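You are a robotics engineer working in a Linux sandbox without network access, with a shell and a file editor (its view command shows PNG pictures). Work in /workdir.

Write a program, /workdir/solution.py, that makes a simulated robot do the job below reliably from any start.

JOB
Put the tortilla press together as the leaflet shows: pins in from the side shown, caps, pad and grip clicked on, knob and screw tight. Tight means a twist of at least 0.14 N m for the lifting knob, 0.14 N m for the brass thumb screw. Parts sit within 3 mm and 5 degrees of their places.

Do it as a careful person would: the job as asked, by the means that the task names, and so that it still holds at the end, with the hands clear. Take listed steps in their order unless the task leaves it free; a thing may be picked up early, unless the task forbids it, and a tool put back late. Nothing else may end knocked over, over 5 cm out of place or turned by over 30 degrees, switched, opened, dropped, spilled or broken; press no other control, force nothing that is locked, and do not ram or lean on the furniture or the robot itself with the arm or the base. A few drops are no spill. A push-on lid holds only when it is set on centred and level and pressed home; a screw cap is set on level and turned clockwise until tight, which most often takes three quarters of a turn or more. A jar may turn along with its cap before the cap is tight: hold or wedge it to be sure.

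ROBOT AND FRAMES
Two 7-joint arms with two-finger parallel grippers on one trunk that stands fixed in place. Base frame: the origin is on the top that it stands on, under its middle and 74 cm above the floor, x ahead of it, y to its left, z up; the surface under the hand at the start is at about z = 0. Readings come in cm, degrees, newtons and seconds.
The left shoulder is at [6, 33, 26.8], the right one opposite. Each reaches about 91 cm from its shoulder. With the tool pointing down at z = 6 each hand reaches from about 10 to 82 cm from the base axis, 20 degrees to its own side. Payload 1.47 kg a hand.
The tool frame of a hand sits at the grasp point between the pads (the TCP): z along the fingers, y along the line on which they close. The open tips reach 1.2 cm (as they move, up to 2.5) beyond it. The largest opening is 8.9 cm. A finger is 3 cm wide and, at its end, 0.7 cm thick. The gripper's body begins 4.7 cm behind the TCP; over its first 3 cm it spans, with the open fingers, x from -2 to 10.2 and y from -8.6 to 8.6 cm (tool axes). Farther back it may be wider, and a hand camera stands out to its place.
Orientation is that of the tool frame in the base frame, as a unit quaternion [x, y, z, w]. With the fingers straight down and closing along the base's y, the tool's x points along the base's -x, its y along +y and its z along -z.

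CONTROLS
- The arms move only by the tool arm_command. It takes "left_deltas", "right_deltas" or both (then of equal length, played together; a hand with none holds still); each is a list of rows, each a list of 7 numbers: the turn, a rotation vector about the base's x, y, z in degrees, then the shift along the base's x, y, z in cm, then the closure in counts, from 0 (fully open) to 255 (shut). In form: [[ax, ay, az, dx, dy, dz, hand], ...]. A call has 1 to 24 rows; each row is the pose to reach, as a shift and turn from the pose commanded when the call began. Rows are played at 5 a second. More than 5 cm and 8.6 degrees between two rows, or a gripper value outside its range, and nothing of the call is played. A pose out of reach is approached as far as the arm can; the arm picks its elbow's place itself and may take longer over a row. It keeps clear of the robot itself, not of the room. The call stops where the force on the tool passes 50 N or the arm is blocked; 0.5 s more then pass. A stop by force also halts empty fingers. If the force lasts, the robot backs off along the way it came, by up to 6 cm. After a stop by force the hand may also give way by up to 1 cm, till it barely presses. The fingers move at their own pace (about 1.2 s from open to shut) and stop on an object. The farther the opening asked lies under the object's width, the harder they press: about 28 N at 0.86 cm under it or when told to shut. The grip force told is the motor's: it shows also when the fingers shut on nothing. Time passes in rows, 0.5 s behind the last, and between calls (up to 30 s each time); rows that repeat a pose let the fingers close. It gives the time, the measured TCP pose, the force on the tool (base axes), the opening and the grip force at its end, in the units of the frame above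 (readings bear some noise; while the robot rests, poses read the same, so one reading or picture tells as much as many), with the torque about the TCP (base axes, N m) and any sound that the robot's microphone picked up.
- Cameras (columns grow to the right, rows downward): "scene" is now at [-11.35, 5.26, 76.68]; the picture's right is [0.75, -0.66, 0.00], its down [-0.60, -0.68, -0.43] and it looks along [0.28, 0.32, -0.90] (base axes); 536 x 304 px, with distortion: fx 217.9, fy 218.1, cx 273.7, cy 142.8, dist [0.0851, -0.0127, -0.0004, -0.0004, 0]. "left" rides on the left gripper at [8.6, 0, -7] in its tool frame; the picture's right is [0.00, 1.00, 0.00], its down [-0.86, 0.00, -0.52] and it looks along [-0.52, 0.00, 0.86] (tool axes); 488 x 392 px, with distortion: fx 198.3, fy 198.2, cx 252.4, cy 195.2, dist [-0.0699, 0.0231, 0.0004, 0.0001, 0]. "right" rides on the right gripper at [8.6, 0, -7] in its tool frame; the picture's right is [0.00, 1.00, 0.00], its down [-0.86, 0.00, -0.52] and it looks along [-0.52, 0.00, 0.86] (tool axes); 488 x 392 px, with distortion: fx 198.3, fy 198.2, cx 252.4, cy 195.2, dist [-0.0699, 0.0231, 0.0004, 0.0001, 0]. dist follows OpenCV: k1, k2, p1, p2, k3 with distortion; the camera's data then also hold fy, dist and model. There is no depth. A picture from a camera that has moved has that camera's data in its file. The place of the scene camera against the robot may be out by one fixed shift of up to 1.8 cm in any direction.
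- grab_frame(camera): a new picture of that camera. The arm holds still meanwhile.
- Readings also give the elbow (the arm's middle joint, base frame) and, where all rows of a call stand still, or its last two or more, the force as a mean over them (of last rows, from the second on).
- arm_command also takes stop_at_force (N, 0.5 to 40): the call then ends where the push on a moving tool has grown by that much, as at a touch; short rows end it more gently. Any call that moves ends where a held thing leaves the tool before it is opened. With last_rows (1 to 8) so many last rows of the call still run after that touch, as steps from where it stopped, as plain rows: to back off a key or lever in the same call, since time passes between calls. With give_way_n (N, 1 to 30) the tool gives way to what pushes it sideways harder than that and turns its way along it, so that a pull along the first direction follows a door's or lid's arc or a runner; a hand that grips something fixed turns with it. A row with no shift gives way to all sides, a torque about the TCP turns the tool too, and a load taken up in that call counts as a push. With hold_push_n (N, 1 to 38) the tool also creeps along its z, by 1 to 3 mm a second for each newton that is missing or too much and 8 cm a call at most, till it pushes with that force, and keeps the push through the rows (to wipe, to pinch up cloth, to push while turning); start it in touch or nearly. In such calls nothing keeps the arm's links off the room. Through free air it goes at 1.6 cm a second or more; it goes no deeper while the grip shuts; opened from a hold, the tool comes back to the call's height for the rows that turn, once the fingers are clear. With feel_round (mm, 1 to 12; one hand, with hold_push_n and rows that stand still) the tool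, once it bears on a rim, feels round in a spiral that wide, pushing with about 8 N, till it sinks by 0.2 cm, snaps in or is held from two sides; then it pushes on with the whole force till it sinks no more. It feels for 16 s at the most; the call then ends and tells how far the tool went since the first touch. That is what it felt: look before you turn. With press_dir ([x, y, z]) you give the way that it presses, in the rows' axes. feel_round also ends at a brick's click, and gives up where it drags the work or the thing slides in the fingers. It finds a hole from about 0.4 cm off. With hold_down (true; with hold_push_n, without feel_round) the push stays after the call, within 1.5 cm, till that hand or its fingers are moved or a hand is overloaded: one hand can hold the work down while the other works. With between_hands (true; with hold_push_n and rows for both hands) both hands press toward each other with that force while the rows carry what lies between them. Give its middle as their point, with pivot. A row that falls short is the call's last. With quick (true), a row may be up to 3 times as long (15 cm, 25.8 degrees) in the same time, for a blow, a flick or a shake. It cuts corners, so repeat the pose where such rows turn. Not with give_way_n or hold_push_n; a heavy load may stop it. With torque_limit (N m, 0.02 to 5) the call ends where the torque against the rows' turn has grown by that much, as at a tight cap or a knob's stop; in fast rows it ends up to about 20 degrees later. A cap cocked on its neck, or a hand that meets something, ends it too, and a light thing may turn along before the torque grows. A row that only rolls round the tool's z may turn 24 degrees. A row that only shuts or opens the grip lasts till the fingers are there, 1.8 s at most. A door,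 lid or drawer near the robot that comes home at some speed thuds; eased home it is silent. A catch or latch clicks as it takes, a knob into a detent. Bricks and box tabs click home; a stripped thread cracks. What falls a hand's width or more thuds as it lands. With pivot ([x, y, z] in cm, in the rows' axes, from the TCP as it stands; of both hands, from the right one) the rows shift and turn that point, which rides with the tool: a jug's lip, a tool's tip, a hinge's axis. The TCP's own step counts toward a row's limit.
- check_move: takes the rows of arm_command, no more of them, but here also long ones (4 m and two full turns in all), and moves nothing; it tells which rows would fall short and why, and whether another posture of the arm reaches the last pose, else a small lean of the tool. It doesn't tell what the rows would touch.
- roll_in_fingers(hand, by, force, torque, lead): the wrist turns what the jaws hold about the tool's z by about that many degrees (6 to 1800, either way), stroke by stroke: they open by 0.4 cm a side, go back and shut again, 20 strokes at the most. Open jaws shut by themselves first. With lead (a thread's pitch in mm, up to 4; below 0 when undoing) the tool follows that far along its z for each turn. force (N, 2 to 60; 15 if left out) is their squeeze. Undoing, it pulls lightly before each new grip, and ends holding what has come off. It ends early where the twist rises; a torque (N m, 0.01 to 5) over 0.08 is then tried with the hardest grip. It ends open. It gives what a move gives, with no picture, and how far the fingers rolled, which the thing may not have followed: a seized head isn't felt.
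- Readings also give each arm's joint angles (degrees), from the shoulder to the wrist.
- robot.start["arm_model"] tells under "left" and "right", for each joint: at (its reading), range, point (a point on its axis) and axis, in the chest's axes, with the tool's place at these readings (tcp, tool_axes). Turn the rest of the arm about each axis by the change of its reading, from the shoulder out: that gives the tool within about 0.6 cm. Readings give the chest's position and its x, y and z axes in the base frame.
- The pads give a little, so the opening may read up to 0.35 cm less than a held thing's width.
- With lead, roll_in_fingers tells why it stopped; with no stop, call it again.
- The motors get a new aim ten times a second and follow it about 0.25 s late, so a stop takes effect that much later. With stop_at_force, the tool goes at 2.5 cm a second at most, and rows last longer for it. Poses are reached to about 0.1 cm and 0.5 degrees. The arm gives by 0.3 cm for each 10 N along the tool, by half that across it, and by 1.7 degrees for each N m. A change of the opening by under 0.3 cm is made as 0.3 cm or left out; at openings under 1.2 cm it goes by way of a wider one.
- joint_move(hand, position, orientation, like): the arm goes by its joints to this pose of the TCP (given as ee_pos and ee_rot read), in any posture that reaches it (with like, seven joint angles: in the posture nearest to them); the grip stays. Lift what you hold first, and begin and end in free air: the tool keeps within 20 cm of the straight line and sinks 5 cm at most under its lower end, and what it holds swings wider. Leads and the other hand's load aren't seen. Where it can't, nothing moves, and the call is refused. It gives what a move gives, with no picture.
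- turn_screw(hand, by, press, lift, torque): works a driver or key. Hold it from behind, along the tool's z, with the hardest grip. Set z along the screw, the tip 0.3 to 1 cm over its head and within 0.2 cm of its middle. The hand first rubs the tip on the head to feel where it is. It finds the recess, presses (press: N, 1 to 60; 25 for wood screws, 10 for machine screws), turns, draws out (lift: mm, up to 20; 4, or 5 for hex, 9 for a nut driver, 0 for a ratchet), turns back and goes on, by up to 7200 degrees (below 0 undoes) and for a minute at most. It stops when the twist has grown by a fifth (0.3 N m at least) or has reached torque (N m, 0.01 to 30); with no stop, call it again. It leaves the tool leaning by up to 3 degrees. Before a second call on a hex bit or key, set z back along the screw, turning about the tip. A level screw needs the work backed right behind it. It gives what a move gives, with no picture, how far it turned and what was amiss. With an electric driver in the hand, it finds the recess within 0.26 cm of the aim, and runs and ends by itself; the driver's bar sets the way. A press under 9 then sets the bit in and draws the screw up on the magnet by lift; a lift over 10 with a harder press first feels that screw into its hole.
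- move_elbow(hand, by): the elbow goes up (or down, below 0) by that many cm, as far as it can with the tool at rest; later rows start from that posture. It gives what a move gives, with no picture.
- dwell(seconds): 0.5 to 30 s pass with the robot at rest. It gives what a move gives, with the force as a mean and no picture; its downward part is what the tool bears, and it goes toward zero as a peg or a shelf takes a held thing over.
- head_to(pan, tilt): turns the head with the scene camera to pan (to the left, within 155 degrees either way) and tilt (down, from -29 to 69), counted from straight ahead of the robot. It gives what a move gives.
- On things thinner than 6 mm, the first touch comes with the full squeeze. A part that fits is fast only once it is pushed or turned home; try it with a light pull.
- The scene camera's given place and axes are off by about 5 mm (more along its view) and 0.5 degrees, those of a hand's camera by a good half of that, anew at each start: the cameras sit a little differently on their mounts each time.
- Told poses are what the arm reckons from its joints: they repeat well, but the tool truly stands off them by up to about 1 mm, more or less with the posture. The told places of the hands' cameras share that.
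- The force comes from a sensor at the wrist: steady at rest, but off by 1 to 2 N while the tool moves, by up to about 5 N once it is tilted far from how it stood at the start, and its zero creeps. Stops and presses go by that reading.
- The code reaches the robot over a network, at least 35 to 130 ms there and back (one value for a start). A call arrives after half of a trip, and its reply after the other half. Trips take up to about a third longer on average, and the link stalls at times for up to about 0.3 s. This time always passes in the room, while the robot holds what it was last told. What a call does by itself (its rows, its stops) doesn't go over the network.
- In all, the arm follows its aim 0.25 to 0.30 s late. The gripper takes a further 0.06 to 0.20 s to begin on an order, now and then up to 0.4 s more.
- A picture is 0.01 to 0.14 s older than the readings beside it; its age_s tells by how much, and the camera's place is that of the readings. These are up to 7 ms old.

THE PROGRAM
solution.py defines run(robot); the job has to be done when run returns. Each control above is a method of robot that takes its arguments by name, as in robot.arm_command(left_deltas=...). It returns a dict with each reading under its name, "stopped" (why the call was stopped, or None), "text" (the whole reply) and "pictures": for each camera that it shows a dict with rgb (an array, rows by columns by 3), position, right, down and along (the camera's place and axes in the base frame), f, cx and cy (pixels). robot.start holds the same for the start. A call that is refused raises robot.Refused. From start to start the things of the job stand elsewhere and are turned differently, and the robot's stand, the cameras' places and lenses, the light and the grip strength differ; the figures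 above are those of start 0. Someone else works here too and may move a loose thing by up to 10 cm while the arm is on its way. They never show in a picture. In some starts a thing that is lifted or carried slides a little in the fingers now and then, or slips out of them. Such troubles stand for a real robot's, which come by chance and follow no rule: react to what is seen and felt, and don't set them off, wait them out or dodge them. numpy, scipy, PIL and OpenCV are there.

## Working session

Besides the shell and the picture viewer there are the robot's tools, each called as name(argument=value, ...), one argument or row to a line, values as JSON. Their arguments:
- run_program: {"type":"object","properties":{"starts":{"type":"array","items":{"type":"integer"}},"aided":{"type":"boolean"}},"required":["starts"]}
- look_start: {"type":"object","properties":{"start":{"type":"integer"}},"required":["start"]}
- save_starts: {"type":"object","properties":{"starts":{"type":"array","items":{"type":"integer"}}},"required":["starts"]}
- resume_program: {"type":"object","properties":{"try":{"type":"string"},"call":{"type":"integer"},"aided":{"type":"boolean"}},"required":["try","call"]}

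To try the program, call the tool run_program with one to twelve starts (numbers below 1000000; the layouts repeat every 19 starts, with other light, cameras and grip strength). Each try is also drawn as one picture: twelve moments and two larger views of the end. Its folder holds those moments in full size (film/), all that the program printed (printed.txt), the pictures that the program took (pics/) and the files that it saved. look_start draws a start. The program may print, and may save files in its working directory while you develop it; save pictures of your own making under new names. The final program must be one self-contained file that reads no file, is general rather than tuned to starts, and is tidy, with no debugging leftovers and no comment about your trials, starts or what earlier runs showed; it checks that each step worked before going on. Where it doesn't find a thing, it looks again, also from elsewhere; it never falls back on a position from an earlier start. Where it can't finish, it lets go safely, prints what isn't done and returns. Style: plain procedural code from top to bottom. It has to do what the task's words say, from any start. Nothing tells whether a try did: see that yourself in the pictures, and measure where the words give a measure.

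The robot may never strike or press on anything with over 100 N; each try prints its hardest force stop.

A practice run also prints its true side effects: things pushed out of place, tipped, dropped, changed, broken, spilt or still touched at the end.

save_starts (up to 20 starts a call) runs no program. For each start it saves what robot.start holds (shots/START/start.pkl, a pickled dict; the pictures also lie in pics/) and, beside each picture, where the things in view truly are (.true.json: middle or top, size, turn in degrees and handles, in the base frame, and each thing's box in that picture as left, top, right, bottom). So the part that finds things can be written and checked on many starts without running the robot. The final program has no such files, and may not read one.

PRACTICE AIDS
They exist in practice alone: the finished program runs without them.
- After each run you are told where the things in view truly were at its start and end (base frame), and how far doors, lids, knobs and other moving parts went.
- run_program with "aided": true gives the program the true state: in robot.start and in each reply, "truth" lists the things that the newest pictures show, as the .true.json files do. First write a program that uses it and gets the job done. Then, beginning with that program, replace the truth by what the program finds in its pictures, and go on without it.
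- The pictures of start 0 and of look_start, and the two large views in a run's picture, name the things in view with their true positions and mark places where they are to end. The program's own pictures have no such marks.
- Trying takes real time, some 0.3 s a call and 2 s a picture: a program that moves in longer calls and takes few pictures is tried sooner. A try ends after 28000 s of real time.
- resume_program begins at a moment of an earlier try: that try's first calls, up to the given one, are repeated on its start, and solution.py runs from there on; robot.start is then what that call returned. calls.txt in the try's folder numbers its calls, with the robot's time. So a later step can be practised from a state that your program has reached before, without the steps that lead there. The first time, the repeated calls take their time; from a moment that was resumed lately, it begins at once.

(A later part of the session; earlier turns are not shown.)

```bash
cd /workdir; cat src/g_find.py src/h_room.py
```

```text
# ---------------------------------------------------------------- finding parts by their colours

CELL = 0.25
CORNER = np.array([-15.0, -60.0])
GRID = np.stack(np.meshgrid(np.arange(380), np.arange(680), indexing="ij"), axis=-1) * CELL + CORNER
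WOOD = {}


def cells(points):
    """Row and column indices of points in the maps of the table."""
    index = np.rint((np.asarray(points)[..., :2] - CORNER) / CELL).astype(np.int32)
    return np.clip(index[..., 0], 0, GRID.shape[0] - 1), np.clip(index[..., 1], 0, GRID.shape[1] - 1)


def fill_hull(image, uv, value):
    hull = cv2.convexHull(np.rint(uv * 8).astype(np.int32))
    cv2.fillConvexPoly(image, hull, float(value), shift=3)


def covered(view, part, T):
    """The pixels that a shape covers."""
    mask, local = np.zeros(view["rgb"].shape[:2], np.uint8), inverse(eye_of(view)) @ T
    for piece in part:
        if "corners" in piece and at(local, piece["corners"])[:, 2].min() > 1.5:
            fill_hull(mask, pixels(view, at(local, piece["corners"])), 1)
    return mask


def grown(mask, by):
    return cv2.dilate(mask, cv2.getStructuringElement(cv2.MORPH_ELLIPSE, (2 * by + 1, 2 * by + 1)))


def ramp(values, start, end):
    return np.clip((values - start) / (end - start), 0, 1)


def colours(view):
    """How much each pixel looks like each sort of surface, judged against the table's wood; and which show the room."""
    if "colours" not in view:
        own = [covered(view, part, T) for part, T in (view["hand"], (view["robot"], np.eye(4)), *view["loads"])]
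        room = 1 - grown(np.max(own, axis=0), 3)
        red, green, blue = np.log(view["soft"] + 6).transpose(2, 0, 1)
        tones = np.stack([green, red - green, green - blue], axis=-1)
        wood = WOOD.get(view["camera"], np.array([4.8, 0.2, 0.35]))
        for tolerance in ([0.7, 0.1, 0.12], [0.3, 0.05, 0.06]):
            alike = (abs(tones - wood) < tolerance).all(axis=-1) & (room > 0)
            if alike.mean() > 0.04:
                bright = tones[alike][tones[alike][:, 0] > np.percentile(tones[alike][:, 0], 90) - 0.35]
                wood = np.median(bright, axis=0)
        WOOD.setdefault(view["camera"], wood)
        light, warm, yellow = (tones - wood).transpose(2, 0, 1)
        grey = ramp(warm, -0.05, -0.12) * ramp(yellow, -0.12, -0.21) * ramp(yellow, -0.62, -0.5)
        glint = ramp(view["soft"][..., 0], 225, 245) * ramp(yellow, -0.1, 0.05) * ramp(light, 0.4, 0.55)
        view["colours"] = {
            "room": room.astype(np.float32), "light": light,
            "white": grey * ramp(light, -0.25, 0.1), "metal": grey * ramp(light, -0.7, -0.4), "dark": grey * ramp(light, -0.15, -0.45),
            "gold": np.maximum(ramp(yellow, 0.15, 0.35) * ramp(abs(warm), 0.2, 0.13), glint),
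            "blue": ramp(yellow, -0.48, -0.62), "red": ramp(warm - yellow, 0.3, 0.45) * ramp(yellow, -0.05, -0.12),
            "wood": ramp(abs(warm), 0.12, 0.07) * ramp(abs(yellow), 0.2, 0.12) * ramp(light, -0.6, -0.35),
            "brown": ramp(abs(warm - 0.05), 0.14, 0.09) * ramp(abs(yellow + 0.09), 0.16, 0.1) * ramp(light, -0.15, -0.35)}
    return view["colours"]


def shows(view, point):
    local = at(inverse(eye_of(view)), [point])
    uv = pixels(view, local)
    return bool(local[0, 2] > 2 and in_picture(view, uv, 8)[0] and sample(colours(view)["room"], uv[None])[0, 0] > 0.5)


def from_above(views, sorts, height):
    """Maps of some sorts of surface on a level plane, and of where any view shows that plane."""
    sums = np.zeros(GRID.shape[:2] + (len(sorts) + 1,), np.float32)
    plane = np.dstack([GRID, np.full(GRID.shape[:2], height)])
    for view in views:
        local = at(inverse(eye_of(view)), plane)
        uv, tones = pixels(view, local), colours(view)
        steep = (eye_of(view)[2, 3] - height) / np.linalg.norm(local, axis=-1)
        weight = sample(tones["room"], uv) * in_picture(view, uv) * (local[..., 2] > 2) * steep ** 8
        sums += np.dstack([sample(tones[sort], uv) * weight for sort in sorts] + [weight])
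    seen = sums[..., -1] > 1e-3
    return [sums[..., i] / np.maximum(sums[..., -1], 1e-3) * seen for i in range(len(sorts))], seen.astype(np.float32)


def likely_places(name, views, allowed, count):
    """The middles and yaws at which the outline of a part fits its colour best, seen from above."""
    kind = kind_of(name)
    small = kind in ("cap", "pad", "knob", "screw")
    sorts = {COLOUR[kind]} | {COLOUR[disc] for disc in ("liner", "plate") if BEARER.get(disc) == name}
    (wood, brown, *own), seen = from_above(views, ("wood", "brown", *sorts), 0.8 if kind in ("liner", "plate", "board") else 1.6)
    own, half = np.minimum(sum(own), 1), int((np.ptp(CORNERS[kind], axis=0).max() * 0.65 + 2.5) / CELL)
    best, best_yaw = np.full(own.shape, -9.0, np.float32), np.zeros(own.shape)
    for yaw in [0] if small else range(0, 360, 10):
        inside, T = np.zeros((2 * half + 1,) * 2, np.uint8), resting(name, (0, 0), yaw, RESTS.get(kind, (0,))[0])
        for piece in shape_of(name):
            if "corners" in piece:
                fill_hull(inside, at(T, piece["corners"])[:, 1::-1] / CELL + half, 1)
        around = grown(inside, 6) - grown(inside, 2)
        if small:
            inside = 1 - grown(1 - inside, 1)
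        share = [cv2.filter2D(layer, -1, (mask / mask.sum()).astype(np.float32), borderType=cv2.BORDER_CONSTANT)
                 for layer, mask in ((own, inside), (seen, inside), (own, around), (np.minimum(wood + brown, 1), around), (seen, around))]
        score = share[0] / np.maximum(share[1], 0.7) + (0.5 * share[3] - share[2]) / np.maximum(share[4], 0.5)
        best, best_yaw = np.maximum(best, score), np.where(score > best, yaw, best_yaw)
    best[~allowed] = -9
    places = []
    for _ in range(count):
        peak = np.unravel_index(best.argmax(), best.shape)
        if best[peak] > 0.5:
            places.append((GRID[peak], best_yaw[peak], float(best[peak])))
        best[np.linalg.norm(GRID - GRID[peak], axis=-1) < (3 if small else 8)] = -9
    return places


def colour_match(name, T, views):
    """How much more of the part's colour lies inside its outline than around it."""
    inner, outer = [], []
    for view in views:
        tones, mask = colours(view), covered(view, shape_of(name), T)
        free = tones["room"] > 0
        for part, place in borne_by(name, T):
            free &= covered(view, part, place) == 0
        own = tones[COLOUR[kind_of(name)]]
        inner.append(own[free & (grown(1 - mask, 1) == 0)])
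        outer.append(own[free & (grown(mask, 4) > grown(mask, 1))])
    inner, outer = np.concatenate(inner), np.concatenate(outer)
    return float(inner.mean() - outer.mean()) if min(len(inner), len(outer)) > 5 else 0.0


def ends_match(name, T, views):
    """Above zero where the part's open end shows a hole and its closed end none, below zero the other way round."""
    kind, votes = kind_of(name), [0.0]
    if kind not in ("pad", "cap", "grip"):
        return 0.0
    radius, length = CORNERS[kind][:, 0].max(), CORNERS[kind][:, 2].max()
    for view in views:
        for end, outward in ((0.0, -1), (length, 1)):
            centre = at(T, (0, 0, end))
            facing = unit(eye_of(view)[:3, 3] - centre) @ T[:3, 2] * outward
            spots = project(view, at(T, np.vstack([ring((0, 0, end), Z, share * radius)["points"][:14] for share in (0.2, 0.8)])))
            if facing > 0.25 and in_picture(view, spots).all() and sample(colours(view)["room"], spots[None]).min() > 0:
                light = sample(colours(view)["light"], spots[None])[0]
                hole = ramp(np.median(light[14:]) - np.percentile(light[:14], 30), 0.04, 0.16)
                votes.append(-outward * (2 * hole - 1))
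    return float(np.sum(votes) / max(1, len(votes) - 1))


def judged(name, T, views, freedom=ON_FLOOR, reaches=(8, 6, 4, 3, 2, 1.5)):
    """Fits a part; gives a mark for the fit, at best about 2, and the frame."""
    T, share = fit(name, T, views, freedom, others=neighbours(name, T), reaches=reaches)
    return share + colour_match(name, T, views) + 0.2 * ends_match(name, T, views), T


def best_rest(name, middle, floor, views):
    """Tries all the ways in which a round part can lie near a point. Gives the best mark and frame."""
    tries = [resting(name, middle, yaw, tilt, floor) for tilt in RESTS[kind_of(name)]
             for yaw in ([0] if tilt in (0, 180) else range(0, 360, 30))]
    tries = [fit(name, T, views, reaches=(8, 5, 3)) for T in tries]
    tries.sort(key=lambda found: -found[1] - colour_match(name, found[0], views) - (abs(found[0][2, 2]) > 0.99))
    return max((judged(name, T, views, reaches=(4, 3, 2, 1.5)) for T, _ in tries[:7]), key=lambda found: found[0])


def stripe_match(T, views):
    """How much whiter the front wall of a base is than its back wall."""
    whiteness = [0.0]
    for view in views:
        spots = project(view, at(T, [[(x, end * 11.15, 3.4) for x in np.linspace(-2, 2, 9)] for end in (-1, 1)]))
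        shown = in_picture(view, spots) * sample(colours(view)["room"], spots)
        grey = sample(colours(view)["metal"] * ramp(colours(view)["light"], -0.5, -0.2), spots)
        whiteness.append(float(np.mean((grey - 0.3) * shown, axis=1) @ [1, -1]))
    return max(whiteness, key=abs)


def search(name, views, allowed):
    """Looks for a part all over some views. Gives the best mark and frame."""
    kind, found = kind_of(name), [(0.0, None)]
    floors = heights({other: T for other, T in all_but(name).items() if other in ("base", "board", "liner", "plate")})
    for middle, yaw, score in likely_places(name, views, allowed, 3):
        near = [view for view in views if shows(view, (*middle, 1.0))]
        near = sorted(near, key=lambda view: np.linalg.norm(eye_of(view)[:2, 3] - middle))[:3]
        if not near:
            continue
        floor = 0.0 if kind in ("base", "board") else float(np.median(floors[np.linalg.norm(GRID - middle, axis=-1) < 1]))
        if kind in RESTS:
            tries = [best_rest(name, middle, floor, near)]
        elif kind in ("liner", "plate"):
            tries = [judged(name, resting(name, middle, yaw, 0, floor) @ flat(0, 0, turned), near) for turned in range(0, 360, 30)]
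        else:
            tries = [judged(name, resting(name, middle, yaw + turned, 0, floor), near) for turned in (0, 180)]
        if kind in ("base", "board") and name in WORLD:
            tries = [(mark + 0.2 * T[:3, 0] @ WORLD[name][:3, 0], T) for mark, T in tries]
        elif kind == "base":
            tries = [(mark + 0.4 * stripe_match(T, near), T) for mark, T in tries]
        elif kind == "board":
            tries = [(mark + 0.2 * sum(colour_match(part, T @ CRADLES[part], near) for part in CRADLES), T) for mark, T in tries]
        found += [(mark + score - 1.3, T) for mark, T in tries]
    return max(found, key=lambda tried: tried[0])


# ---------------------------------------------------------------- what stands where

WORLD = {}    # the frame of each thing that has been found
BEARER = {}   # what a thing is cradled by or fitted to
ROOM = {"sheets": np.clip(1.65 * (GRID[..., 0] - 50), 0, 28), "strange": np.zeros(GRID.shape[:2], np.uint8)}


def put(name, T):
    """Notes a thing's frame; what it bears goes along with it."""
    for other, bearer in BEARER.items():
        if bearer == name and name in WORLD:
            put(other, T @ inverse(WORLD[name]) @ WORLD[other])
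    WORLD[name] = T


def seat_of(name):
    bearer, place = SEATS[name]
    return WORLD[bearer] @ place


def family(name):
    """The names of all that a thing bears."""
    return [member for other, bearer in BEARER.items() if bearer == name for member in [other] + family(other)]


def borne_by(name, T):
    """The shapes and frames of all that a thing bears, were it at T."""
    return [(shape_of(other), T @ inverse(WORLD[name]) @ WORLD[other]) for other in family(name)]


def neighbours(name, T):
    """The shapes and frames of all that may hide a thing, were it at T."""
    return borne_by(name, T) + [(shape_of(other), place) for other, place in all_but(name, *family(name)).items()
                                if np.linalg.norm(middle_of(other, place) - middle_of(name, T)) < 22]


def heights(things):
    """A map of how high some named frames' parts stand."""
    top = np.zeros(GRID.shape[:2], np.float32)
    pieces = [at(T, piece["corners"]) for name, T in things.items() for piece in shape_of(name) if "corners" in piece]
    for corners in sorted(pieces, key=lambda corners: corners[:, 2].max()):
        fill_hull(top, (corners[:, :2] - CORNER)[:, ::-1] / CELL, corners[:, 2].max())
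    return top


def all_but(*names):
    return {name: T for name, T in WORLD.items() if name not in names}


def footprint(things, margin):
    return grown((heights(things) > 0).astype(np.uint8), int(margin / CELL)) > 0


def map_room(views):
    """Maps the bare table, the things that are not the job's, and the leaflets that lean at the back."""
    (wood, grey), seen = from_above(views, ("wood", "metal"), 0.0)
    known = footprint(WORLD, 2.0)
    strange = cv2.morphologyEx(((wood < 0.3) & ~known).astype(np.uint8), cv2.MORPH_OPEN, np.ones((5, 5), np.uint8))
    depth, first = GRID[..., 0], int((47 - CORNER[0]) / CELL)
    paper = ((strange > 0) & (grey > 0.3)).astype(np.uint8)
    paper |= grown(paper, 6) & known & ~footprint(WORLD, 0.5)
    foot = 47 + CELL * ((paper > 0) | (seen == 0) | (depth > 70))[first:].argmax(axis=0)
    foot = cv2.erode(cv2.medianBlur(foot[None].astype(np.float32), 5), np.ones((1, 9), np.uint8))
    sheets = np.where(depth > foot, np.minimum(1.65 * (depth - foot) + 1.0, 28), 0).astype(np.float32)
    bare = cv2.morphologyEx(((strange == 0) & (seen > 0) & (sheets == 0)).astype(np.uint8), cv2.MORPH_OPEN, np.ones((9, 9), np.uint8))
    patches = cv2.connectedComponents(bare, connectivity=4)[1]
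    ROOM.update(sheets=sheets, strange=strange * (sheets == 0) * (seen > 0), bare=patches == np.bincount(patches[bare > 0]).argmax())


def obstacles(*without):
    """Maps of heights: exact, for the fingers; with a margin, for the hand's body; and of the strange things."""
    exact = np.maximum(heights(all_but(*without)), ROOM["sheets"])
    return exact, cv2.dilate(exact, np.ones((9, 9), np.uint8)), cv2.dilate(ROOM["strange"].astype(np.float32), np.ones((3, 3), np.uint8))


def box_points(x, y, z, spacing):
    """Points on the faces of a box, and of its mirror image in y."""
    sides = [np.linspace(a, b, int(np.ceil((b - a) / spacing)) + 1) for a, b in (x, y, z)]
    points = np.stack(np.meshgrid(*sides), axis=-1).reshape(-1, 3)
    points = points[((points == [x[0], y[0], z[0]]) | (points == [x[1], y[1], z[1]])).any(axis=1)]
    return np.unique(np.vstack([points, points * [1, -1, 1]]).round(3), axis=0)


def finger_points(opening):
    tip, y = tip_reach(opening), opening / 2
    return np.vstack([box_points((-1.35, 1.35), (y + 0.15, y + 0.55), (tip - 0.7, tip), 0.7),
                      box_points((-1.35, 1.35), (y + 1.05, y + 1.05), (tip - 3.5, tip - 1.65), 1.0)])


def body_points(opening):
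    return np.vstack([box_points((-0.8, 0.8), (opening / 2 + 1.5, opening / 2 + 2), (-3.0, -2.0), 2),
                      box_points((-0.8, 0.8), (4.0, 4.2 + opening / 2), (-6.0, -4.5), 2),
                      box_points((-2.2, 2.2), (-5, 5), (-4.7, -4.7), 2.5), box_points((-3.7, 3.7), (-5, 5), (-26, -11), 5),
                      box_points((7.2, 10.3), (-1.4, 1.4), (-9, -6), 3.1), box_points((-6, -6), (-1.8, 1.8), (-15, -9.6), 3)])


def spread(tools, points):
    return (points.astype(np.float32) @ tools[:, :3, :3].transpose(0, 2, 1).astype(np.float32)) + tools[:, None, :3, 3].astype(np.float32)


def headroom(points, top):
    """For each set of points, the least height over a map."""
    return (points[..., 2] - top[cells(points)]).min(axis=-1)


def room_from_robot(hand, points):
    """For each set of points, the least distance left to the trunk and to the arms' pedestals."""
    def away(centre):
        return np.linalg.norm(points[..., :2] - centre[:2], axis=-1)
    other = away(SHOULDER[OTHER[hand]]) - np.where(points[..., 2] > 15, 11.5, 7.5)
    return np.minimum(np.minimum(away(np.zeros(2)) - 5.7, away(SHOULDER[hand]) - 6.6), other).min(axis=-1)
```

```bash
cd /workdir; cat src/i_plan.py src/j_motion.py
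```

```text
# ---------------------------------------------------------------- choosing grasps

# The width at which the jaws meet a part, and how far they open to take it.
WIDTH = {"base": 5.8, "liner": 1.4, "plate": 1.2, "lever": 1.4, "pin": 1.57, "cap": 1.57, "grip": 1.9, "pad": 2.4,
         "knob": 2.75, "screw": 2.45}
OPENING = {kind: width + (1.4 if kind == "cap" else 1.9) for kind, width in WIDTH.items()}
# Round parts: the stretch of the axis that the jaws can hold.
STRETCH = {"pin": (7.3, 9.1), "cap": (0, 1.78), "grip": (2.2, 5.6), "pad": (0, 1.3), "knob": (1.6, 2.7), "screw": (1.5, 2.62)}
# Grasps that leave a round part free to go on: the tool's slants to the axis, how near to the part's origin
# the fingers come, and how far they reach past the axis.
FITTING = {"pin": ((90,), (7.6,), (0.9, 0.6, 0.4)), "cap": ((90,), (1.28,), (0.55, 0.4)), "grip": ((90, 75, 105), (2.45,), (0.8, 0.5)),
           "pad": ((0, 15, 30, 45), (0.3, 0.5), (1.5, 1.1, 0.7)),
           "knob": ((0, 15, 30, 45, 60), (1.2, 1.6, 2.0), (1.5, 1.1, 0.7)),
           "screw": ((0, 15, 30, 45, 60), (1.2, 1.6, 2.0), (1.5, 1.1, 0.7))}
# Other parts: the lowest points of the finger tips, the best side for the camera, and the leans allowed.
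HANDLES = {"base": ([(0, end * y, 1.3) for y in (9.9, 12.1) for end in (1, -1)], 90, (0, -15, 15)),
           "liner": ([(9.3, 0, 0.5)], -90, (0, -15, 15, -30, 30)), "plate": ([(0, 3.0, 0.9)], 90, (0, -10, 10, -20, 20)),
           "lever": ([(0, 7.0, 2.8)], -90, (0, -10, 10, -20, 20))}
# From how far away a part goes to its seat, along its own z.
LEAD_IN = {"liner": 1.2, "plate": 2.7, "lever": 2.8, "pin": 7.7, "cap": 1.7, "grip": 7.9, "pad": 1.6, "knob": 1.8, "screw": 1.7}
THREADED = ("knob", "screw")
FIRST_TURN = flat(0, 0, -40)
HOVER = 13.0
FAILED = []   # hands and tool frames that the robot could not get to
BUSY = ["left"]   # the hand that is not parked


def round_grasps(kind, slants, lows, beyonds):
    """Tool frames in a round part's axes, with what speaks against each."""
    tools, costs, tip = [], [], tip_reach(WIDTH[kind])
    stretch = np.outer(np.linspace(*STRETCH[kind], 30), Z)
    length = np.ptp(STRETCH[kind])
    for slant, low, beyond, side in itertools.product(slants, lows, beyonds, (1, -1)):
        s, c = np.sin(np.radians(slant)), np.cos(np.radians(slant))
        axes = axes_about((-s, 0, -c), (side * c, 0, -side * s))
        T = frame(np.array([1.5 * abs(c) - beyond, 0, low + 1.5 * s]) - axes[:, 2] * tip, axes)
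        local = at(inverse(T), stretch)
        held = length * np.mean((abs(local[:, 0]) < 1.5) & (local[:, 2] < tip - 0.2))
        if held > 0.42:
            blind = side < 0 and kind in ("pin", "cap", "grip")
            askew = kind in THREADED and (slant, beyond) != (0, 1.5)
            tools.append(T)
            costs.append(4 * max(0, 1 - held / min(length, 2.5)) + abs(1.5 - beyond) + 3 * blind + 1.5 * askew)
    return np.array(tools), np.array(costs) - min(costs)


def grasps(kind, fitting):
    if kind in HANDLES:
        points, yaw, leans = HANDLES[kind]
        choices = list(itertools.product(enumerate(points), (0, 180), leans))
        tools = [pointing_down(point + Z * 1.5 * abs(np.sin(np.radians(lean))), yaw + turned, lean) for (_, point), turned, lean in choices]
        blind = 2.0 if fitting and kind != "liner" else 0.2
        return np.array(tools) @ frame(-Z * tip_reach(WIDTH[kind])), np.array([rank // 2 + blind * turned / 180 for (rank, _), turned, _ in choices])
    if fitting:
        return round_grasps(kind, *FITTING[kind])
    first, last = STRETCH[kind]
    slants = (75, 90, 105) if kind in ("pin", "grip") else range(0, 181, 15)
    return round_grasps(kind, slants, np.arange(first - 2.85, last - 0.4, 0.3), (0.4, 0.7, 1.1, 1.5, 1.9, 2.3))


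def spins(name, T):
    """All the frames that put a part in the same place."""
    if kind_of(name) in HANDLES:
        return T[None]
    level = frame(T[:3, 3], axes_about(T[:3, 2], Z if abs(T[2, 2]) < 0.9 else X))
    return np.array([level @ flat(0, 0, spin) for spin in range(0, 360, 10)])


def raised(T, height):
    T = np.array(T)
    T[..., 2, 3] = np.maximum(T[..., 2, 3], height)
    return T


def strain(hand, tools, openings, maps, limit=2000):
    """What speaks against each of some tool frames: infinite where the hand would touch something or can't get there."""
    exact, padded, strange = maps
    lean, roll = np.degrees(np.arccos(np.clip(-tools[:, 2, 2], -1, 1))), abs(tools[:, 2, 1])
    cost = np.where((lean < 67) & (roll < 0.52), (lean / 30) ** 2 + (roll / 0.3) ** 2 + 0.4 * (hand not in BUSY), np.inf)
    for failed_hand, T in FAILED:
        if failed_hand == hand:
            cost[(np.linalg.norm(tools[:, :2, 3] - T[:2, 3], axis=1) < 2.5) & (abs(tools[:, :3, :3] - T[:3, :3]).max(axis=(1, 2)) < 0.15)] += 8
    live = np.flatnonzero(np.isfinite(cost))
    fingers = spread(tools[live], np.vstack([finger_points(opening) for opening in openings]))
    clear = headroom(fingers, exact)
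    live, fingers, clear = live[clear > 0.08], fingers[clear > 0.08], clear[clear > 0.08]
    body = spread(tools[live], body_points(max(openings)))
    above, beside = headroom(body, padded), np.minimum(room_from_robot(hand, body), room_from_robot(hand, fingers) + 0.5)
    extra = 2 * ramp(clear, 0.3, 0.08) + 0.4 * (headroom(fingers, padded) < 0) + ramp(above, 2.5, 0.6) + 2 * ramp(beside, 2.5, 0)
    extra += 8 * (strange[cells(fingers)] * (fingers[..., 2] < 3)).mean(axis=1) + 4 * (strange[cells(body)] * ramp(body[..., 2], 14, 4)).max(axis=1)
    cost[live] += np.where((above > 0.6) & (beside > 0), extra, np.inf)
    total, live = np.full(len(tools), np.inf), live[np.argsort(cost[live])[:limit]]
    live = live[np.isfinite(cost[live])]
    if len(live):
        q, reached = postures(hand, np.concatenate([tools[live], raised(tools[live], HOVER)]))
        awkward = 1.5 * ramp(q[:, 3], 170, 178) + 1.5 * ramp(q[:, 3], 60, 25) + abs(q[:, 2]) / 15
        awkward += ramp(abs(q[:, 6]), 140, 171) + abs(q[:, 6]) / 500
        total[live] = cost[live] + np.where(reached, awkward, np.inf).reshape(2, -1).max(axis=0)
    return total


def placing_strain(name, hand, goals, tools, fitting):
    """What speaks against bringing a part to each goal with each grasp, as a table of grasps by goals."""
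    kind, maps = kind_of(name), obstacles(name)
    stages = [np.eye(4)]
    if fitting and kind in THREADED:
        stages += [FIRST_TURN]
    if fitting and kind in ("pin", "cap", "grip"):
        stages += [frame(Z * back) for back in np.arange(LEAD_IN[kind], 0, -2.7)]
    costs = [strain(hand, ((goals @ stage)[None] @ tools[:, None]).reshape(-1, 4, 4), (WIDTH[kind], WIDTH[kind] + 1.2)[:1 if count else 2], maps)
             for count, stage in enumerate(stages)]
    return np.max(costs, axis=0).reshape(len(tools), len(goals))


def best_way(name, start, goals, fitting, extra=0.0, hands=HANDS):
    """The hand, grasp, start frame and goal frame that bring a part from its start to one of some goals, or None."""
    kind, starts, ways = kind_of(name), spins(name, start), []
    tools, costs = grasps(kind, fitting)
    for hand in hands:
        taking = strain(hand, (starts[None] @ tools[:, None]).reshape(-1, 4, 4), (WIDTH[kind], OPENING[kind]), obstacles(name), 6000)
        taking = taking.reshape(len(tools), len(starts))
        usable = np.flatnonzero(np.isfinite(taking.min(axis=1)))
        if len(usable):
            placing = placing_strain(name, hand, goals, tools[usable], fitting) + extra
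            total = costs[usable] + taking[usable].min(axis=1) + placing.min(axis=1)
            best = total.argmin()
            ways.append({"cost": total[best], "hand": hand, "grasp": tools[usable[best]], "fitting": fitting,
                         "start": starts[taking[usable[best]].argmin()], "goal": goals[placing[best].argmin()]})
    return cheapest(ways)


def cheapest(ways):
    return min((way for way in ways if way and np.isfinite(way["cost"])), key=lambda way: way["cost"], default=None)


def way_to_seat(name, start):
    return best_way(name, start, spins(name, seat_of(name)), True)


def seat_is_open(name):
    """Whether either hand could bring a part to its seat."""
    goals, tools = spins(name, seat_of(name)), grasps(kind_of(name), True)[0]
    return any(np.isfinite(placing_strain(name, hand, goals, tools, True).min()) for hand in HANDS)


def free_spots(name, count):
    """Points of the bare table with room to set a part down, the handiest first."""
    radius = np.linalg.norm((CORNERS[kind_of(name)] - MIDDLE[kind_of(name)])[:, :2 if kind_of(name) in HANDLES else 3], axis=1).max()
    free = ROOM["bare"] & ~footprint(all_but(name), 0.5) & (GRID[..., 1] > WORLD["board"][1, 3] - 18)
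    spare = cv2.distanceTransform(free.astype(np.uint8), cv2.DIST_L2, 5) * CELL - radius
    left, right, trunk = (np.linalg.norm(GRID - centre[:2], axis=-1) for centre in (SHOULDER["left"], SHOULDER["right"], np.zeros(2)))
    handy = np.minimum(spare, 6) - 0.5 * np.maximum(28 - np.minimum(left, right), 0) - 0.5 * np.maximum(20 - trunk, 0)
    handy -= 0.1 * np.maximum(np.maximum(left, right) - 66, 0) + 0.5 * np.maximum(GRID[..., 0] - 43, 0)
    handy[spare < (0.0 if radius > 6 else 1.5)] = -np.inf
    spots = []
    while len(spots) < count and np.isfinite(handy.max()):
        spots.append(GRID[np.unravel_index(handy.argmax(), handy.shape)])
        handy[np.linalg.norm(GRID - spots[-1], axis=-1) < 7] = -np.inf
    return spots


def releases(name, spot, tilts, drops=(0.0,)):
    """Frames in which a part may be let go over a spot, with what speaks against each. The first tilt is the best."""
    frames, costs = [], []
    for tilt, drop, yaw in itertools.product(tilts, drops, range(0, 360, 30)):
        for spin in (0,) if kind_of(name) in HANDLES else (0, 180):
            frames.append(resting(name, spot, yaw, tilt, drop) @ flat(0, 0, spin))
            costs.append(3 * drop + abs(tilt - tilts[0]) / 10)
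    return np.array(frames), np.array(costs)


def rest_of(name, T):
    return min(RESTS.get(kind_of(name), (0,)), key=lambda tilt: abs(tilt - angle(T[:3, 2], Z)))


def way_by_table(name, start):
    """A way to a place on the table from which the part gets to its seat more easily, or None.

    A part that lies the wrong way up is turned by about a quarter at a time."""
    kind, rest, ways = kind_of(name), rest_of(name, start), []
    options = [((rest,), (0.0,))] if rest in {"pad": (0,), "cap": (90,)}.get(kind, (0, 57, 69, 85.5, 90)) else []
    if rest == 180 or kind == "cap" and rest == 0:
        options.append(((90, 105) if rest else (90, 75, 60), (0.0, 0.4, 0.8, 1.2)))
    elif kind == "pad" and rest == 90:
        options.append(((0, 15, 30), (0.0, 0.4, 0.8)))
    elif kind in THREADED and rest:
        options.append(((0,) if kind == "knob" else (57,), (0.0,)))
    for spot in free_spots(name, 8):
        for (tilts, drops), hand in itertools.product(options, HANDS):
            goals, extra = releases(name, spot, tilts, drops)
            way = best_way(name, start, goals, False, extra, (hand,))
            if way:
                onward = way_to_seat(name, way["goal"]) if len(drops) == 1 else {"cost": 6.0}
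                ways += [{**way, "cost": way["cost"] + onward["cost"] + 3}] if onward else []
        if len(ways) >= 3:
            break
    return cheapest(ways)


def cramping(base, distances):
    """How much room the hands lack to work at a base, given the distances to other tall things."""
    points = at(base, [(x, y, 0) for x in (-12.4, -10.5, -8.5, -6.5, -4.8, 6.5, 8.0) for y in (-HINGE_Y, HINGE_Y)] + [(-5, -2.2, 0), (5, -2.2, 0), (0, 14, 0)])
    pedestal = np.min([np.linalg.norm((points - SHOULDER[hand])[:, :2], axis=1) for hand in HANDS], axis=0)
    lacks = [19 - pedestal, 13 - np.linalg.norm(points, axis=1), ROOM["sheets"][cells(points + 4 * X)] / 3, 3 * (3.8 - distances[cells(points[:-1])])]
    return sum(max(0.0, lack.max()) for lack in lacks)


def roomier_place():
    """The handiest frame that the base can be slid to without touching anything, or None if it is best left."""
    base, others = WORLD["base"], all_but("base", *family("base"))
    distances = cv2.distanceTransform((heights(others) < 2.5).astype(np.uint8), cv2.DIST_L2, 5) * CELL
    taken = ~ROOM["bare"] | footprint(others, 1.0)
    taken |= footprint({name: T for name, T in others.items() if kind_of(name) in RESTS and name not in BEARER}, 3.0)
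    outline = np.vstack([ring((0, 0, 0), Z, 7.8)["points"][::3], box_points((-3.5, 3.5), (8, 11.4), (0, 0), 0.8)])
    before, best = taken[cells(at(base, outline))].sum(), (cramping(base, distances) - 1.5, None)
    for dx, dy, yaw in itertools.product(range(-12, 13), range(-12, 13), (0, -8, 8, -16, 16)):
        places = [flat(base[0, 3] + dx * share, base[1, 3] + dy * share, heading(base[:3, 0]) + yaw * share) for share in (1, 0.75, 0.5)]
        cost = cramping(places[0], distances) + 0.2 * np.hypot(dx, dy) + 0.1 * abs(base[:2, 0] @ [dx, dy]) + 0.05 * abs(yaw)
        if cost < best[0] and all(taken[cells(at(place, outline))].sum() <= before * count / 4 for count, place in enumerate(places)):
            best = cost, places[0]
    return best[1]


# ---------------------------------------------------------------- moving the arms

NOW = {}    # the robot, its latest readings, and how many snaps it has heard
CLOSURE = {"left": 0, "right": 0}
LOAD = {}   # the part that is held: name, hand, the way planned, and its frame in the tool's axes as taken and as last seen
LOST = {}   # the things to be looked for, each with the point where it was last
PARK = {"left": pointing_down((14, 72, 36), 70), "right": pointing_down((26, -38, 36), 0)}


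class Trouble(Exception):
    """A step did not go as it should."""


def tool(hand):
    return frame(NOW[hand + "_ee_pos"], Rotation.from_quat(NOW[hand + "_ee_rot"]).as_matrix())


def gap(hand):
    return NOW[hand + "_finger_gap"]


def joints_of(hand):
    return np.array(NOW[hand + "_joint angles"], float)


def load_frame():
    return tool(LOAD["hand"]) @ LOAD["frame"]


def lose(name, why):
    """Notes that a thing has to be looked for again."""
    if LOAD.get("name") == name:
        LOST[name] = middle_of(name, load_frame())
        LOAD.clear()
    else:
        LOST[name] = middle_of(name, WORLD[name])
    if name not in ("base", "board"):
        WORLD.pop(name, None)
        BEARER.pop(name, None)
    raise Trouble("the %s %s" % (name, why))


def call(control, **arguments):
    """Runs one of the robot's controls and notes its readings. Tells why it stopped or was refused, if it was."""
    try:
        NOW.update(getattr(NOW["robot"], control)(**arguments))
    except NOW["robot"].Refused as refusal:
        return str(refusal)
    NOW["snaps"] += any(line.startswith("heard") and "snap" in line for line in NOW["text"].splitlines())
    if LOAD and gap(LOAD["hand"]) < WIDTH[kind_of(LOAD["name"])] / 2:
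        lose(LOAD["name"], "has slipped out of the fingers")
    return NOW["stopped"]


def play(hand, frames, **options):
    """Moves the tool through some frames, five a second."""
    here = tool(hand)
    for first in range(0, len(frames), 20):
        batch = frames[first:first + 20]
        rows = [[*map(float, rotation_between(here, T)), *map(float, T[:3, 3] - here[:3, 3]), CLOSURE[hand]] for T in batch]
        stopped, here = call("arm_command", **{hand + "_deltas": rows}, **options), batch[-1]
        if stopped:
            return stopped
    return None


def move(hand, goal, step=3.0, **options):
    """Moves the tool in a straight line."""
    here = tool(hand)
    shift, turning = goal[:3, 3] - here[:3, 3], rotation_between(here, goal)
    count = max(1, int(np.ceil(max(np.linalg.norm(shift) / step, np.linalg.norm(turning) / 7))))
    frames = [frame(here[:3, 3] + shift * k / count, turn(turning, np.linalg.norm(turning) * k / count) @ here[:3, :3]) for k in range(1, count + 1)]
    return play(hand, frames + frames[-1:], **options)


def apart(A, B):
    """How far two frames differ, with six degrees counted as a centimetre."""
    return float(max(np.linalg.norm(A[:3, 3] - B[:3, 3]), np.linalg.norm(rotation_between(A, B)) / 6))


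def shifted(T, vector):
    return frame(vector) @ T


def backed(T, distance):
    """A tool frame drawn back upwards, in the plane of the pads."""
    up = unit(Z - T[:3, 1] * T[2, 1])
    return shifted(T, unit(2 * up - T[:3, 2]) * distance)


def settle(hand, goal):
    """Goes to a frame nearby and trims what is left over."""
    for _ in range(3):
        if apart(tool(hand), goal) < 0.06 or move(hand, goal, 1.5):
            break


def push(hand, goal, limit, step=0.3):
    """Moves straight towards a frame till something pushes back. Tells how far short of it the tool ends."""
    left = np.inf
    for _ in range(4):
        stopped = move(hand, goal, step, stop_at_force=limit)
        before, left = left, np.linalg.norm(goal[:3, 3] - tool(hand)[:3, 3])
        if not stopped or left < 0.15 or before - left < 0.12:
            break
    return left


def set_gap(hand, opening):
    closure = round(float(np.clip(255 * (1 - opening / OPEN_GAP), 0, 255)))
    if closure != CLOSURE[hand] or abs(gap(hand) - opening) > 0.3:
        CLOSURE[hand] = closure
        play(hand, [tool(hand)])


def swing(hand, goal):
    """Moves an arm by its joints, into the posture with the elbow up."""
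    return call("joint_move", hand=hand, position=goal[:3, 3].tolist(), like=postures(hand, goal[None])[0][0].tolist(),
                orientation=Rotation.from_matrix(goal[:3, :3]).as_quat().tolist())


def route(hand, goal):
    """Closely spaced frames along a low, clear way from above the tool to above a goal."""
    here, share = tool(hand), np.linspace(0, 1, 121)
    path = chain(hand, joints_of(hand) + np.outer(share, postures(hand, raised(goal, HOVER)[None])[0][0] - joints_of(hand)))[0]
    path[0], path[-1] = here, goal
    ends = path[[0, -1], :3, 3] - SHOULDER[hand] * [1, 1, 0]
    bearing, radius, level = (np.interp(share, (0, 1), values) for values in
                              (np.arctan2(ends[:, 1], ends[:, 0]), np.linalg.norm(ends[:, :2], axis=1), ends[:, 2]))
    points = np.vstack([finger_points(gap(hand)), body_points(gap(hand))])
    if LOAD:
        points = np.vstack([points, at(LOAD["frame"], joined(shape_of(LOAD["name"]))["points"][::3])])
    _, padded, strange = obstacles()
    top, ways = np.maximum(np.maximum(padded + 1.3, 6.3), strange * (6.3 if LOAD else 12.5)), []
    for bulge in (0, -3, 3, -7, 7, -12, 12):
        out = np.clip(radius + bulge * np.sin(np.pi * share), min(21, radius.min()), max(66, radius.max()))
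        path[:, :3, 3] = SHOULDER[hand] * [1, 1, 0] + np.c_[out * np.cos(bearing), out * np.sin(bearing), 0 * out]
        cloud = spread(path, points)
        need, along = -headroom(cloud, top), np.r_[0, np.linalg.norm(np.diff(cloud, axis=0), axis=-1).max(axis=1).cumsum()]
        path[:, 2, 3] = np.maximum((need - 0.6 * abs(along - along[:, None])).max(axis=1), level)
        squeeze = ramp(room_from_robot(hand, spread(path, points)), 2.5, -2).sum()
        ways.append((path[:, 2, 3].max() + path[:, 2, 3].mean() + 0.15 * abs(bulge) + squeeze, path.copy()))
    return min(ways, key=lambda way: way[0])[1]


def glide(hand, goal):
    """Lifts the tool, takes it across, and lowers it to a goal in free air."""
    if not LOAD and abs(joints_of(hand)[2] - postures(hand, raised(tool(hand), 18)[None])[0][0, 2]) > 25:
        move(hand, raised(tool(hand), 18))
        swing(hand, tool(hand))
    path = route(hand, goal)
    rows = [path[0]]
    for T, ahead in zip(path, path[1:]):
        if np.linalg.norm(ahead[:3, 3] - rows[-1][:3, 3]) > 4 or np.linalg.norm(rotation_between(rows[-1], ahead)) > 7.8:
            rows.append(T)
    stopped = apart(tool(hand), path[0]) > 0.3 and move(hand, path[0])
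    stopped = stopped or play(hand, rows[1:] + [path[-1]] * 2)
    if apart(tool(hand), path[-1]) > 1 and not (stopped and "force" in stopped):
        stopped = move(hand, raised(tool(hand), 17)) or swing(hand, raised(path[-1], 17))
    if stopped or apart(tool(hand), goal) > 0.3 and move(hand, goal) or apart(tool(hand), goal) > 1:
        FAILED.append((hand, goal))
        raise Trouble("the %s hand did not get to %s" % (hand, np.round(goal[:3, 3])))


def travel(hand, goal):
    """Takes a hand to a goal, with the other one parked out of its way."""
    if hand not in BUSY:
        glide(OTHER[hand], PARK[OTHER[hand]])
        BUSY[0] = hand
    glide(hand, goal)


def look(hand):
    picture = NOW["robot"].grab_frame(camera=hand)["pictures"][hand]
    loads = [(shape_of(LOAD["name"]), load_frame())] if LOAD else []
    return make_view(picture, hand, tool(hand), gap(hand), robot_shapes({arm: joints_of(arm) for arm in HANDS}, hand), loads)
```

```bash
cd /workdir; cat src/k_watch.py src/l_steps.py
```

```text
# ---------------------------------------------------------------- keeping track of the parts

SURVEY = {"right": ((30, -14), (19, -5), (30, 12)), "left": ((27, 78), (30, 57), (30, 35))}
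SURE = {"base": 1.2, "board": 1.2, "liner": 1.2, "plate": 1.1}   # marks that a search must reach; for other parts less will do


def survey(count):
    """Pictures of the whole table; each count has other viewpoints. The first also tell how the cameras sit."""
    views = []
    for hand, spots in SURVEY.items():
        for (x, y), opening in zip(spots, (OPEN_GAP, 5.0, 2.0)):
            travel(hand, pointing_down((x + 5 * (count % 3), y, 34), 10 + 25 * (count % 3) * np.sign(y), -15))
            set_gap(hand, opening)
            views.append(look(hand))
        if count == 0:
            MOUNT[hand] = fit_mount(views[-3:])[0]
    return views


def views_of(point):
    """Pictures of a point's surroundings from three sides."""
    yaws = np.arange(0, 360, 30)
    tools = np.array([pointing_down((*point[:2], 0), yaw, lean) @ frame((2, 0, -21)) for yaw in yaws for lean in (-10, 10, -30)])
    costs = {hand: strain(hand, tools, (gap(hand),), obstacles()) for hand in ([LOAD["hand"]] if LOAD else HANDS)}
    hand, views = min(costs, key=lambda hand: np.sort(costs[hand])[:12].clip(0, 30).sum()), []
    while len(views) < 3 and np.isfinite(costs[hand].min()):
        best = costs[hand].argmin()
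        costs[hand][abs(wrap(np.repeat(yaws, 3) - yaws[best // 3])) < 50] = np.inf
        travel(hand, tools[best])
        views.append(look(hand))
    return views


def spot(name, views, near=None):
    """Searches some views for a thing, and notes where it is if they show it."""
    others = all_but(name, *family(name))
    if kind_of(name) not in ("base", "board"):
        colour = COLOUR[kind_of(name)]
        alike = {"white": ("white", "metal"), "metal": ("white", "metal")}.get(colour, (colour,))
        others = {other: T for other, T in others.items() if near is None and other != "board" or COLOUR[kind_of(other)] in alike}
    allowed = (GRID[..., 0] > -5) & (ROOM["sheets"] < 8) & ~footprint(others, 0.6)
    if near is not None:
        allowed &= np.linalg.norm(GRID - near[:2], axis=-1) < 16
    mark, T = search(name, views, allowed) if views else (0, None)
    if mark > SURE.get(name, 0.8 if near is None else 1.0):
        put(name, T)
        LOST.pop(name, None)
    if name == "board" and name in WORLD and not family(name) and not DONE:
        for part, place in CRADLES.items():
            WORLD[part], BEARER[part] = WORLD[name] @ place, name


def find(name):
    """Looks for a thing round the place where it was last, then all over the table."""
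    if LOST[name] is not None:
        spot(name, views_of(LOST[name]), LOST[name])
    if name in LOST and not LOAD:
        views, NOW["surveys"] = survey(NOW["surveys"]), NOW["surveys"] + 1
        for thing in list(LOST):
            spot(thing, views)
        if not LOST:
            map_room(views)
    if name in LOST:
        raise Trouble("the %s can't be found" % name)


def refit(name, views, freedom=IN_PLACE, pivot=None, starts=(np.eye(4),)):
    """Fits a thing that should be about where it was last seen. Tells whether it is."""
    T = WORLD[name]
    if name in ("base", "board"):
        T = flat(T[0, 3], T[1, 3], heading(T[:3, 0]))
    others = neighbours(name, T)
    T, share = max((fit(name, T @ start, views, freedom, pivot, others) for start in starts), key=lambda found: found[1])
    if share < 0.45 or name in ("base", "board") and colour_match(name, T, views) < 0.25:
        return False
    put(name, T)
    return True


def check_loose(name, views):
    """Makes sure where a part lies that is about to be taken."""
    kind, T = kind_of(name), WORLD[name]
    if BEARER.get(name) == "board":
        if len(views) == 1 and not refit("board", views, ON_FLOOR):
            lose("board", "has been moved")
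        T = WORLD["board"] @ CRADLES[name] if len(views) == 1 else T
        mark, T = judged(name, T, views, IN_PLACE * [1, 1, 0.5, 1, 1, 1.5] * (2 if kind == "lever" else 1))
    elif kind in RESTS:
        mark, T = best_rest(name, middle_of(name, T), at(T, CORNERS[kind])[:, 2].min(), views)
    else:
        mark, T = judged(name, T, views, ON_FLOOR * ([1, 1, 1, 1, 1, 1] if kind == "base" else [1, 1, 3, 8, 8, 1]))
    if mark < 0.85:
        lose(name, "is not where it was")
    put(name, T)


def check_bearer(name, views):
    """Makes sure where a part's seat is."""
    bearer, seat = SEATS[name][0], seat_of(name)
    freedom = IN_PLACE * ([1, 1, 1, 8, 3, 2] if bearer == "lever" else [1, 1, 1, 2, 2, 2] if bearer == "plate" else 1)
    if not refit(bearer, views, freedom, frame(seat[:3, 3], WORLD[bearer][:3, :3])):
        lose("base", "has been moved")


def check_load(view):
    """Makes sure how the held part sits in the fingers."""
    name, taken, hand = LOAD["name"], LOAD["taken"], LOAD["hand"]
    down = -tool(hand)[2, :3] * [1, 0, 1]
    pivot = frame(Z * (tip_reach(gap(hand)) - 0.7), np.column_stack([np.cross(Y, unit(down)), Y, unit(down)]))
    slides = [(0, 0)] + list(itertools.product((0, 0.4, 0.8), (0, -10, 10, -22, 22)))[1:]
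    best = (taken, 0.0)
    for drop, swivel in slides:
        start = pivot @ frame(Z * drop, turn(Y, swivel)) @ inverse(pivot) @ taken
        best = max(best, fit(name, start, [view], IN_JAWS, pivot, held=True), key=lambda found: found[1])
        if (drop, swivel) == (0, 0) and best[1] > 0.6:
            break
    LOAD["frame"] = best[0]
    view["loads"] = [(shape_of(name), load_frame())]


# ---------------------------------------------------------------- taking and placing

DONE = set()
# How far from its seat a part has entered, the force that ends its way in, and the sideways offsets to try if it misses.
ACROSS = [(0, 0), (0.2, 0), (-0.2, 0), (0, 0.2), (0, -0.2)]
ENTRY = {"liner": (0.0, 3, [(0, 0)]), "plate": (1.3, 3, [(x, 0) for x in (0, 0.1, -0.1, 0.2, -0.2)]),
         "lever": (1.3, 3, [(x, 0) for x in (0, 0.1, -0.1, 0.2, -0.2)]),
         "pin": (6.3, 6, [(0, 0), (0.35, 0), (-0.35, 0), (0, 0.3), (0, -0.3), (0.7, 0)]), "cap": (0.1, 6, [(0, 0)]),
         "grip": (5.9, 10, [(0, 0), (0.3, 0), (-0.3, 0), (0, 0.25), (0, -0.25)]),
         "pad": (0.2, 4, ACROSS), "knob": (0.55, 4, ACROSS), "screw": (0.85, 4, [(0, 0)])}


def let_go(hand, opening):
    """Opens the fingers and draws them back."""
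    if LOAD:
        WORLD[LOAD["name"]] = load_frame()
        LOAD.clear()
    set_gap(hand, opening)
    move(hand, backed(tool(hand), 3.0), 1.0)


def close_at(hand, goal, name):
    """Lowers the open fingers round a part and shuts them on it."""
    kind = kind_of(name)
    settle(hand, backed(goal, 2.5))
    if push(hand, goal, 6, 0.5) > 0.4:
        FAILED.append((hand, goal))
        move(hand, backed(tool(hand), 3.0))
        raise Trouble("the fingers met something on their way to the %s" % name)
    settle(hand, goal)
    set_gap(hand, 0)
    if abs(gap(hand) - WIDTH[kind]) > 0.38:
        let_go(hand, OPENING[kind])
        raise Trouble("the fingers did not close on the %s" % name)


def grasp(name, way):
    """Goes to a loose part, looks where it is now, and shuts the fingers on it. Gives its frame in the tool's axes."""
    hand, start, views = way["hand"], way["start"], []
    travel(hand, shifted(start @ way["grasp"], 8 * Z))
    set_gap(hand, OPENING[kind_of(name)])
    for _ in range(2):
        if views:
            move(hand, backed(start @ way["grasp"], 2.5))
        views.append(look(hand))
        check_loose(name, views)
        T = WORLD[name]
        start = T if kind_of(name) in HANDLES else frame(T[:3, 3], axes_about(T[:3, 2], start[:3, 0]))
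        if apart(start, way["start"]) > 1.5:
            raise Trouble("the %s lies otherwise than it seemed" % name)
    close_at(hand, start @ way["grasp"], name)
    held = inverse(tool(hand)) @ start
    centred = inverse(way["grasp"])
    held[:3, :3] = Rotation.align_vectors([Y], [held[:3, :3] @ centred[1, :3]])[0].as_matrix() @ held[:3, :3]
    held[1, 3] -= at(held, way["grasp"][:3, 3])[1]
    return held


def make_room():
    """Slides the base to where the hands have more room, if there is such a place. Tells whether it did."""
    goal = roomier_place()
    way = goal is not None and best_way("base", WORLD["base"], goal[None], False)
    if way:
        hand, held = way["hand"], grasp("base", way)
        move(hand, frame(at(goal @ inverse(held), (0, 0, 0)) * [1, 1, 0] + Z * tool(hand)[2, 3], (goal @ inverse(held))[:3, :3]), 0.5)
        set_gap(hand, OPENING["base"])
        put("base", tool(hand) @ held)
        move(hand, shifted(tool(hand), 10 * Z))
        if not refit("base", [look(hand)], ON_FLOOR):
            lose("base", "did not follow the hand")
    return bool(way)


def fetch(name):
    """Takes a part in a way that gets it to its seat, or at least nearer to that."""
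    if not seat_is_open(name) and not make_room():
        raise Trouble("there is no room to fit the %s" % name)
    way = way_to_seat(name, WORLD[name])
    if not way or way["cost"] > 8:
        way = cheapest([way, way_by_table(name, WORLD[name])])
    if not way:
        raise Trouble("there is no way to take the %s" % name)
    hand, held = way["hand"], grasp(name, way)
    lay, cradled = WORLD.pop(name), BEARER.pop(name, None)
    LOAD.update(name=name, hand=hand, way=way, taken=held, frame=held, misses=0, lay=None if cradled else lay)
    if push(hand, shifted(tool(hand), 1.5 * Z), 10, 0.5) > 0.5:
        move(hand, lay @ inverse(held), 0.5)
        let_go(hand, OPENING[kind_of(name)])
        raise Trouble("the %s is stuck" % name)


def set_down():
    """Puts the held part on the table: where that was planned, else at the handiest free spot."""
    name, hand, way = LOAD["name"], LOAD["hand"], LOAD["way"]
    goal = way["goal"]
    if way["fitting"] or LOAD["misses"]:
        choices = [releases(name, point, (rest_of(name, way["start"]),), (0.0, 0.5)) for point in free_spots(name, 5)]
        choices += [(LOAD["lay"][None], np.zeros(1))] if LOAD["lay"] is not None else []
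        if not choices:
            raise Trouble("there is no room to put the %s down" % name)
        goals, costs = map(np.concatenate, zip(*choices))
        goal = goals[(costs + placing_strain(name, hand, goals, inverse(LOAD["frame"])[None], False)[0]).argmin()]
    travel(hand, shifted(goal @ inverse(LOAD["frame"]), 5 * Z))
    check_load(look(hand))
    move(hand, shifted(goal @ inverse(LOAD["frame"]), 1.5 * Z), 1.5)
    push(hand, goal @ inverse(LOAD["frame"]), 4, 0.2)
    let_go(hand, OPENING[kind_of(name)])
    lose(name, "has been set down")


def line_up(name):
    """Carries the held part to the start of its way in. Gives its frame on the seat."""
    hand, lead_in, views = LOAD["hand"], frame(Z * LEAD_IN[kind_of(name)]), []
    goals = spins(name, seat_of(name))
    costs = placing_strain(name, hand, goals, inverse(LOAD["frame"])[None], True)[0]
    if not np.isfinite(costs.min()):
        LOAD["misses"] = np.inf
        raise Trouble("the %s can't be fitted as it is held" % name)
    spin = inverse(seat_of(name)) @ goals[costs.argmin()]
    planned = start = goals[costs.argmin()] @ lead_in @ inverse(LOAD["frame"])
    travel(hand, shifted(planned, 3.5 * Z))
    for _ in range(2):
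        if views and push(hand, start, 6, 0.5) > 0.5:
            move(hand, shifted(start, 3.5 * Z))
            raise Trouble("something is in the way of the %s" % name)
        views.append(look(hand))
        check_load(views[-1])
        check_bearer(name, views)
        start = seat_of(name) @ spin @ lead_in @ inverse(LOAD["frame"])
        if apart(start, planned) > 1.2:
            raise Trouble("the %s or its seat has shifted" % name)
    return seat_of(name) @ spin


def deliver(name):
    """Brings the held part onto its seat and lets go of it."""
    kind, hand = kind_of(name), LOAD["hand"]
    goal, (entry, limit, offsets) = line_up(name), ENTRY[kind]

    def pose(back, offset=(0, 0)):
        level = axes_about(goal[:3, 2], Z if abs(goal[2, 2]) < 0.9 else goal[:3, 0])
        return shifted(goal, level @ [*offset, back]) @ inverse(LOAD["frame"])

    for offset in offsets:
        settle(hand, pose(LEAD_IN[kind], offset))
        if push(hand, pose(entry, offset), limit, 0.15) < (0.3 if len(offsets) > 1 else 0.7):
            break
        move(hand, pose(LEAD_IN[kind], offset), 0.5)
    else:
        raise Trouble("the %s does not go in" % name)
    if kind in ("plate", "lever", "pin", "grip"):
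        home = pose(0.35 if kind == "grip" else -0.1, offset if kind in HANDLES else (0, 0))
        if push(hand, home, limit + 2, 0.2 if kind in HANDLES else 0.4) > 0.7:
            move(hand, pose(LEAD_IN[kind]), 0.5)
            DONE.discard({"back pin": "plate", "front pin": "lever"}.get(name))
            raise Trouble("the %s stops short of its seat" % name)
    if kind in THREADED:
        move(hand, shifted(load_frame() @ FIRST_TURN @ inverse(LOAD["frame"]), -0.08 * Z))
    let_go(hand, WIDTH[kind] + 1.2)
    WORLD[name], BEARER[name] = WORLD[name] if kind in THREADED else seat_of(name), SEATS[name][0]
```

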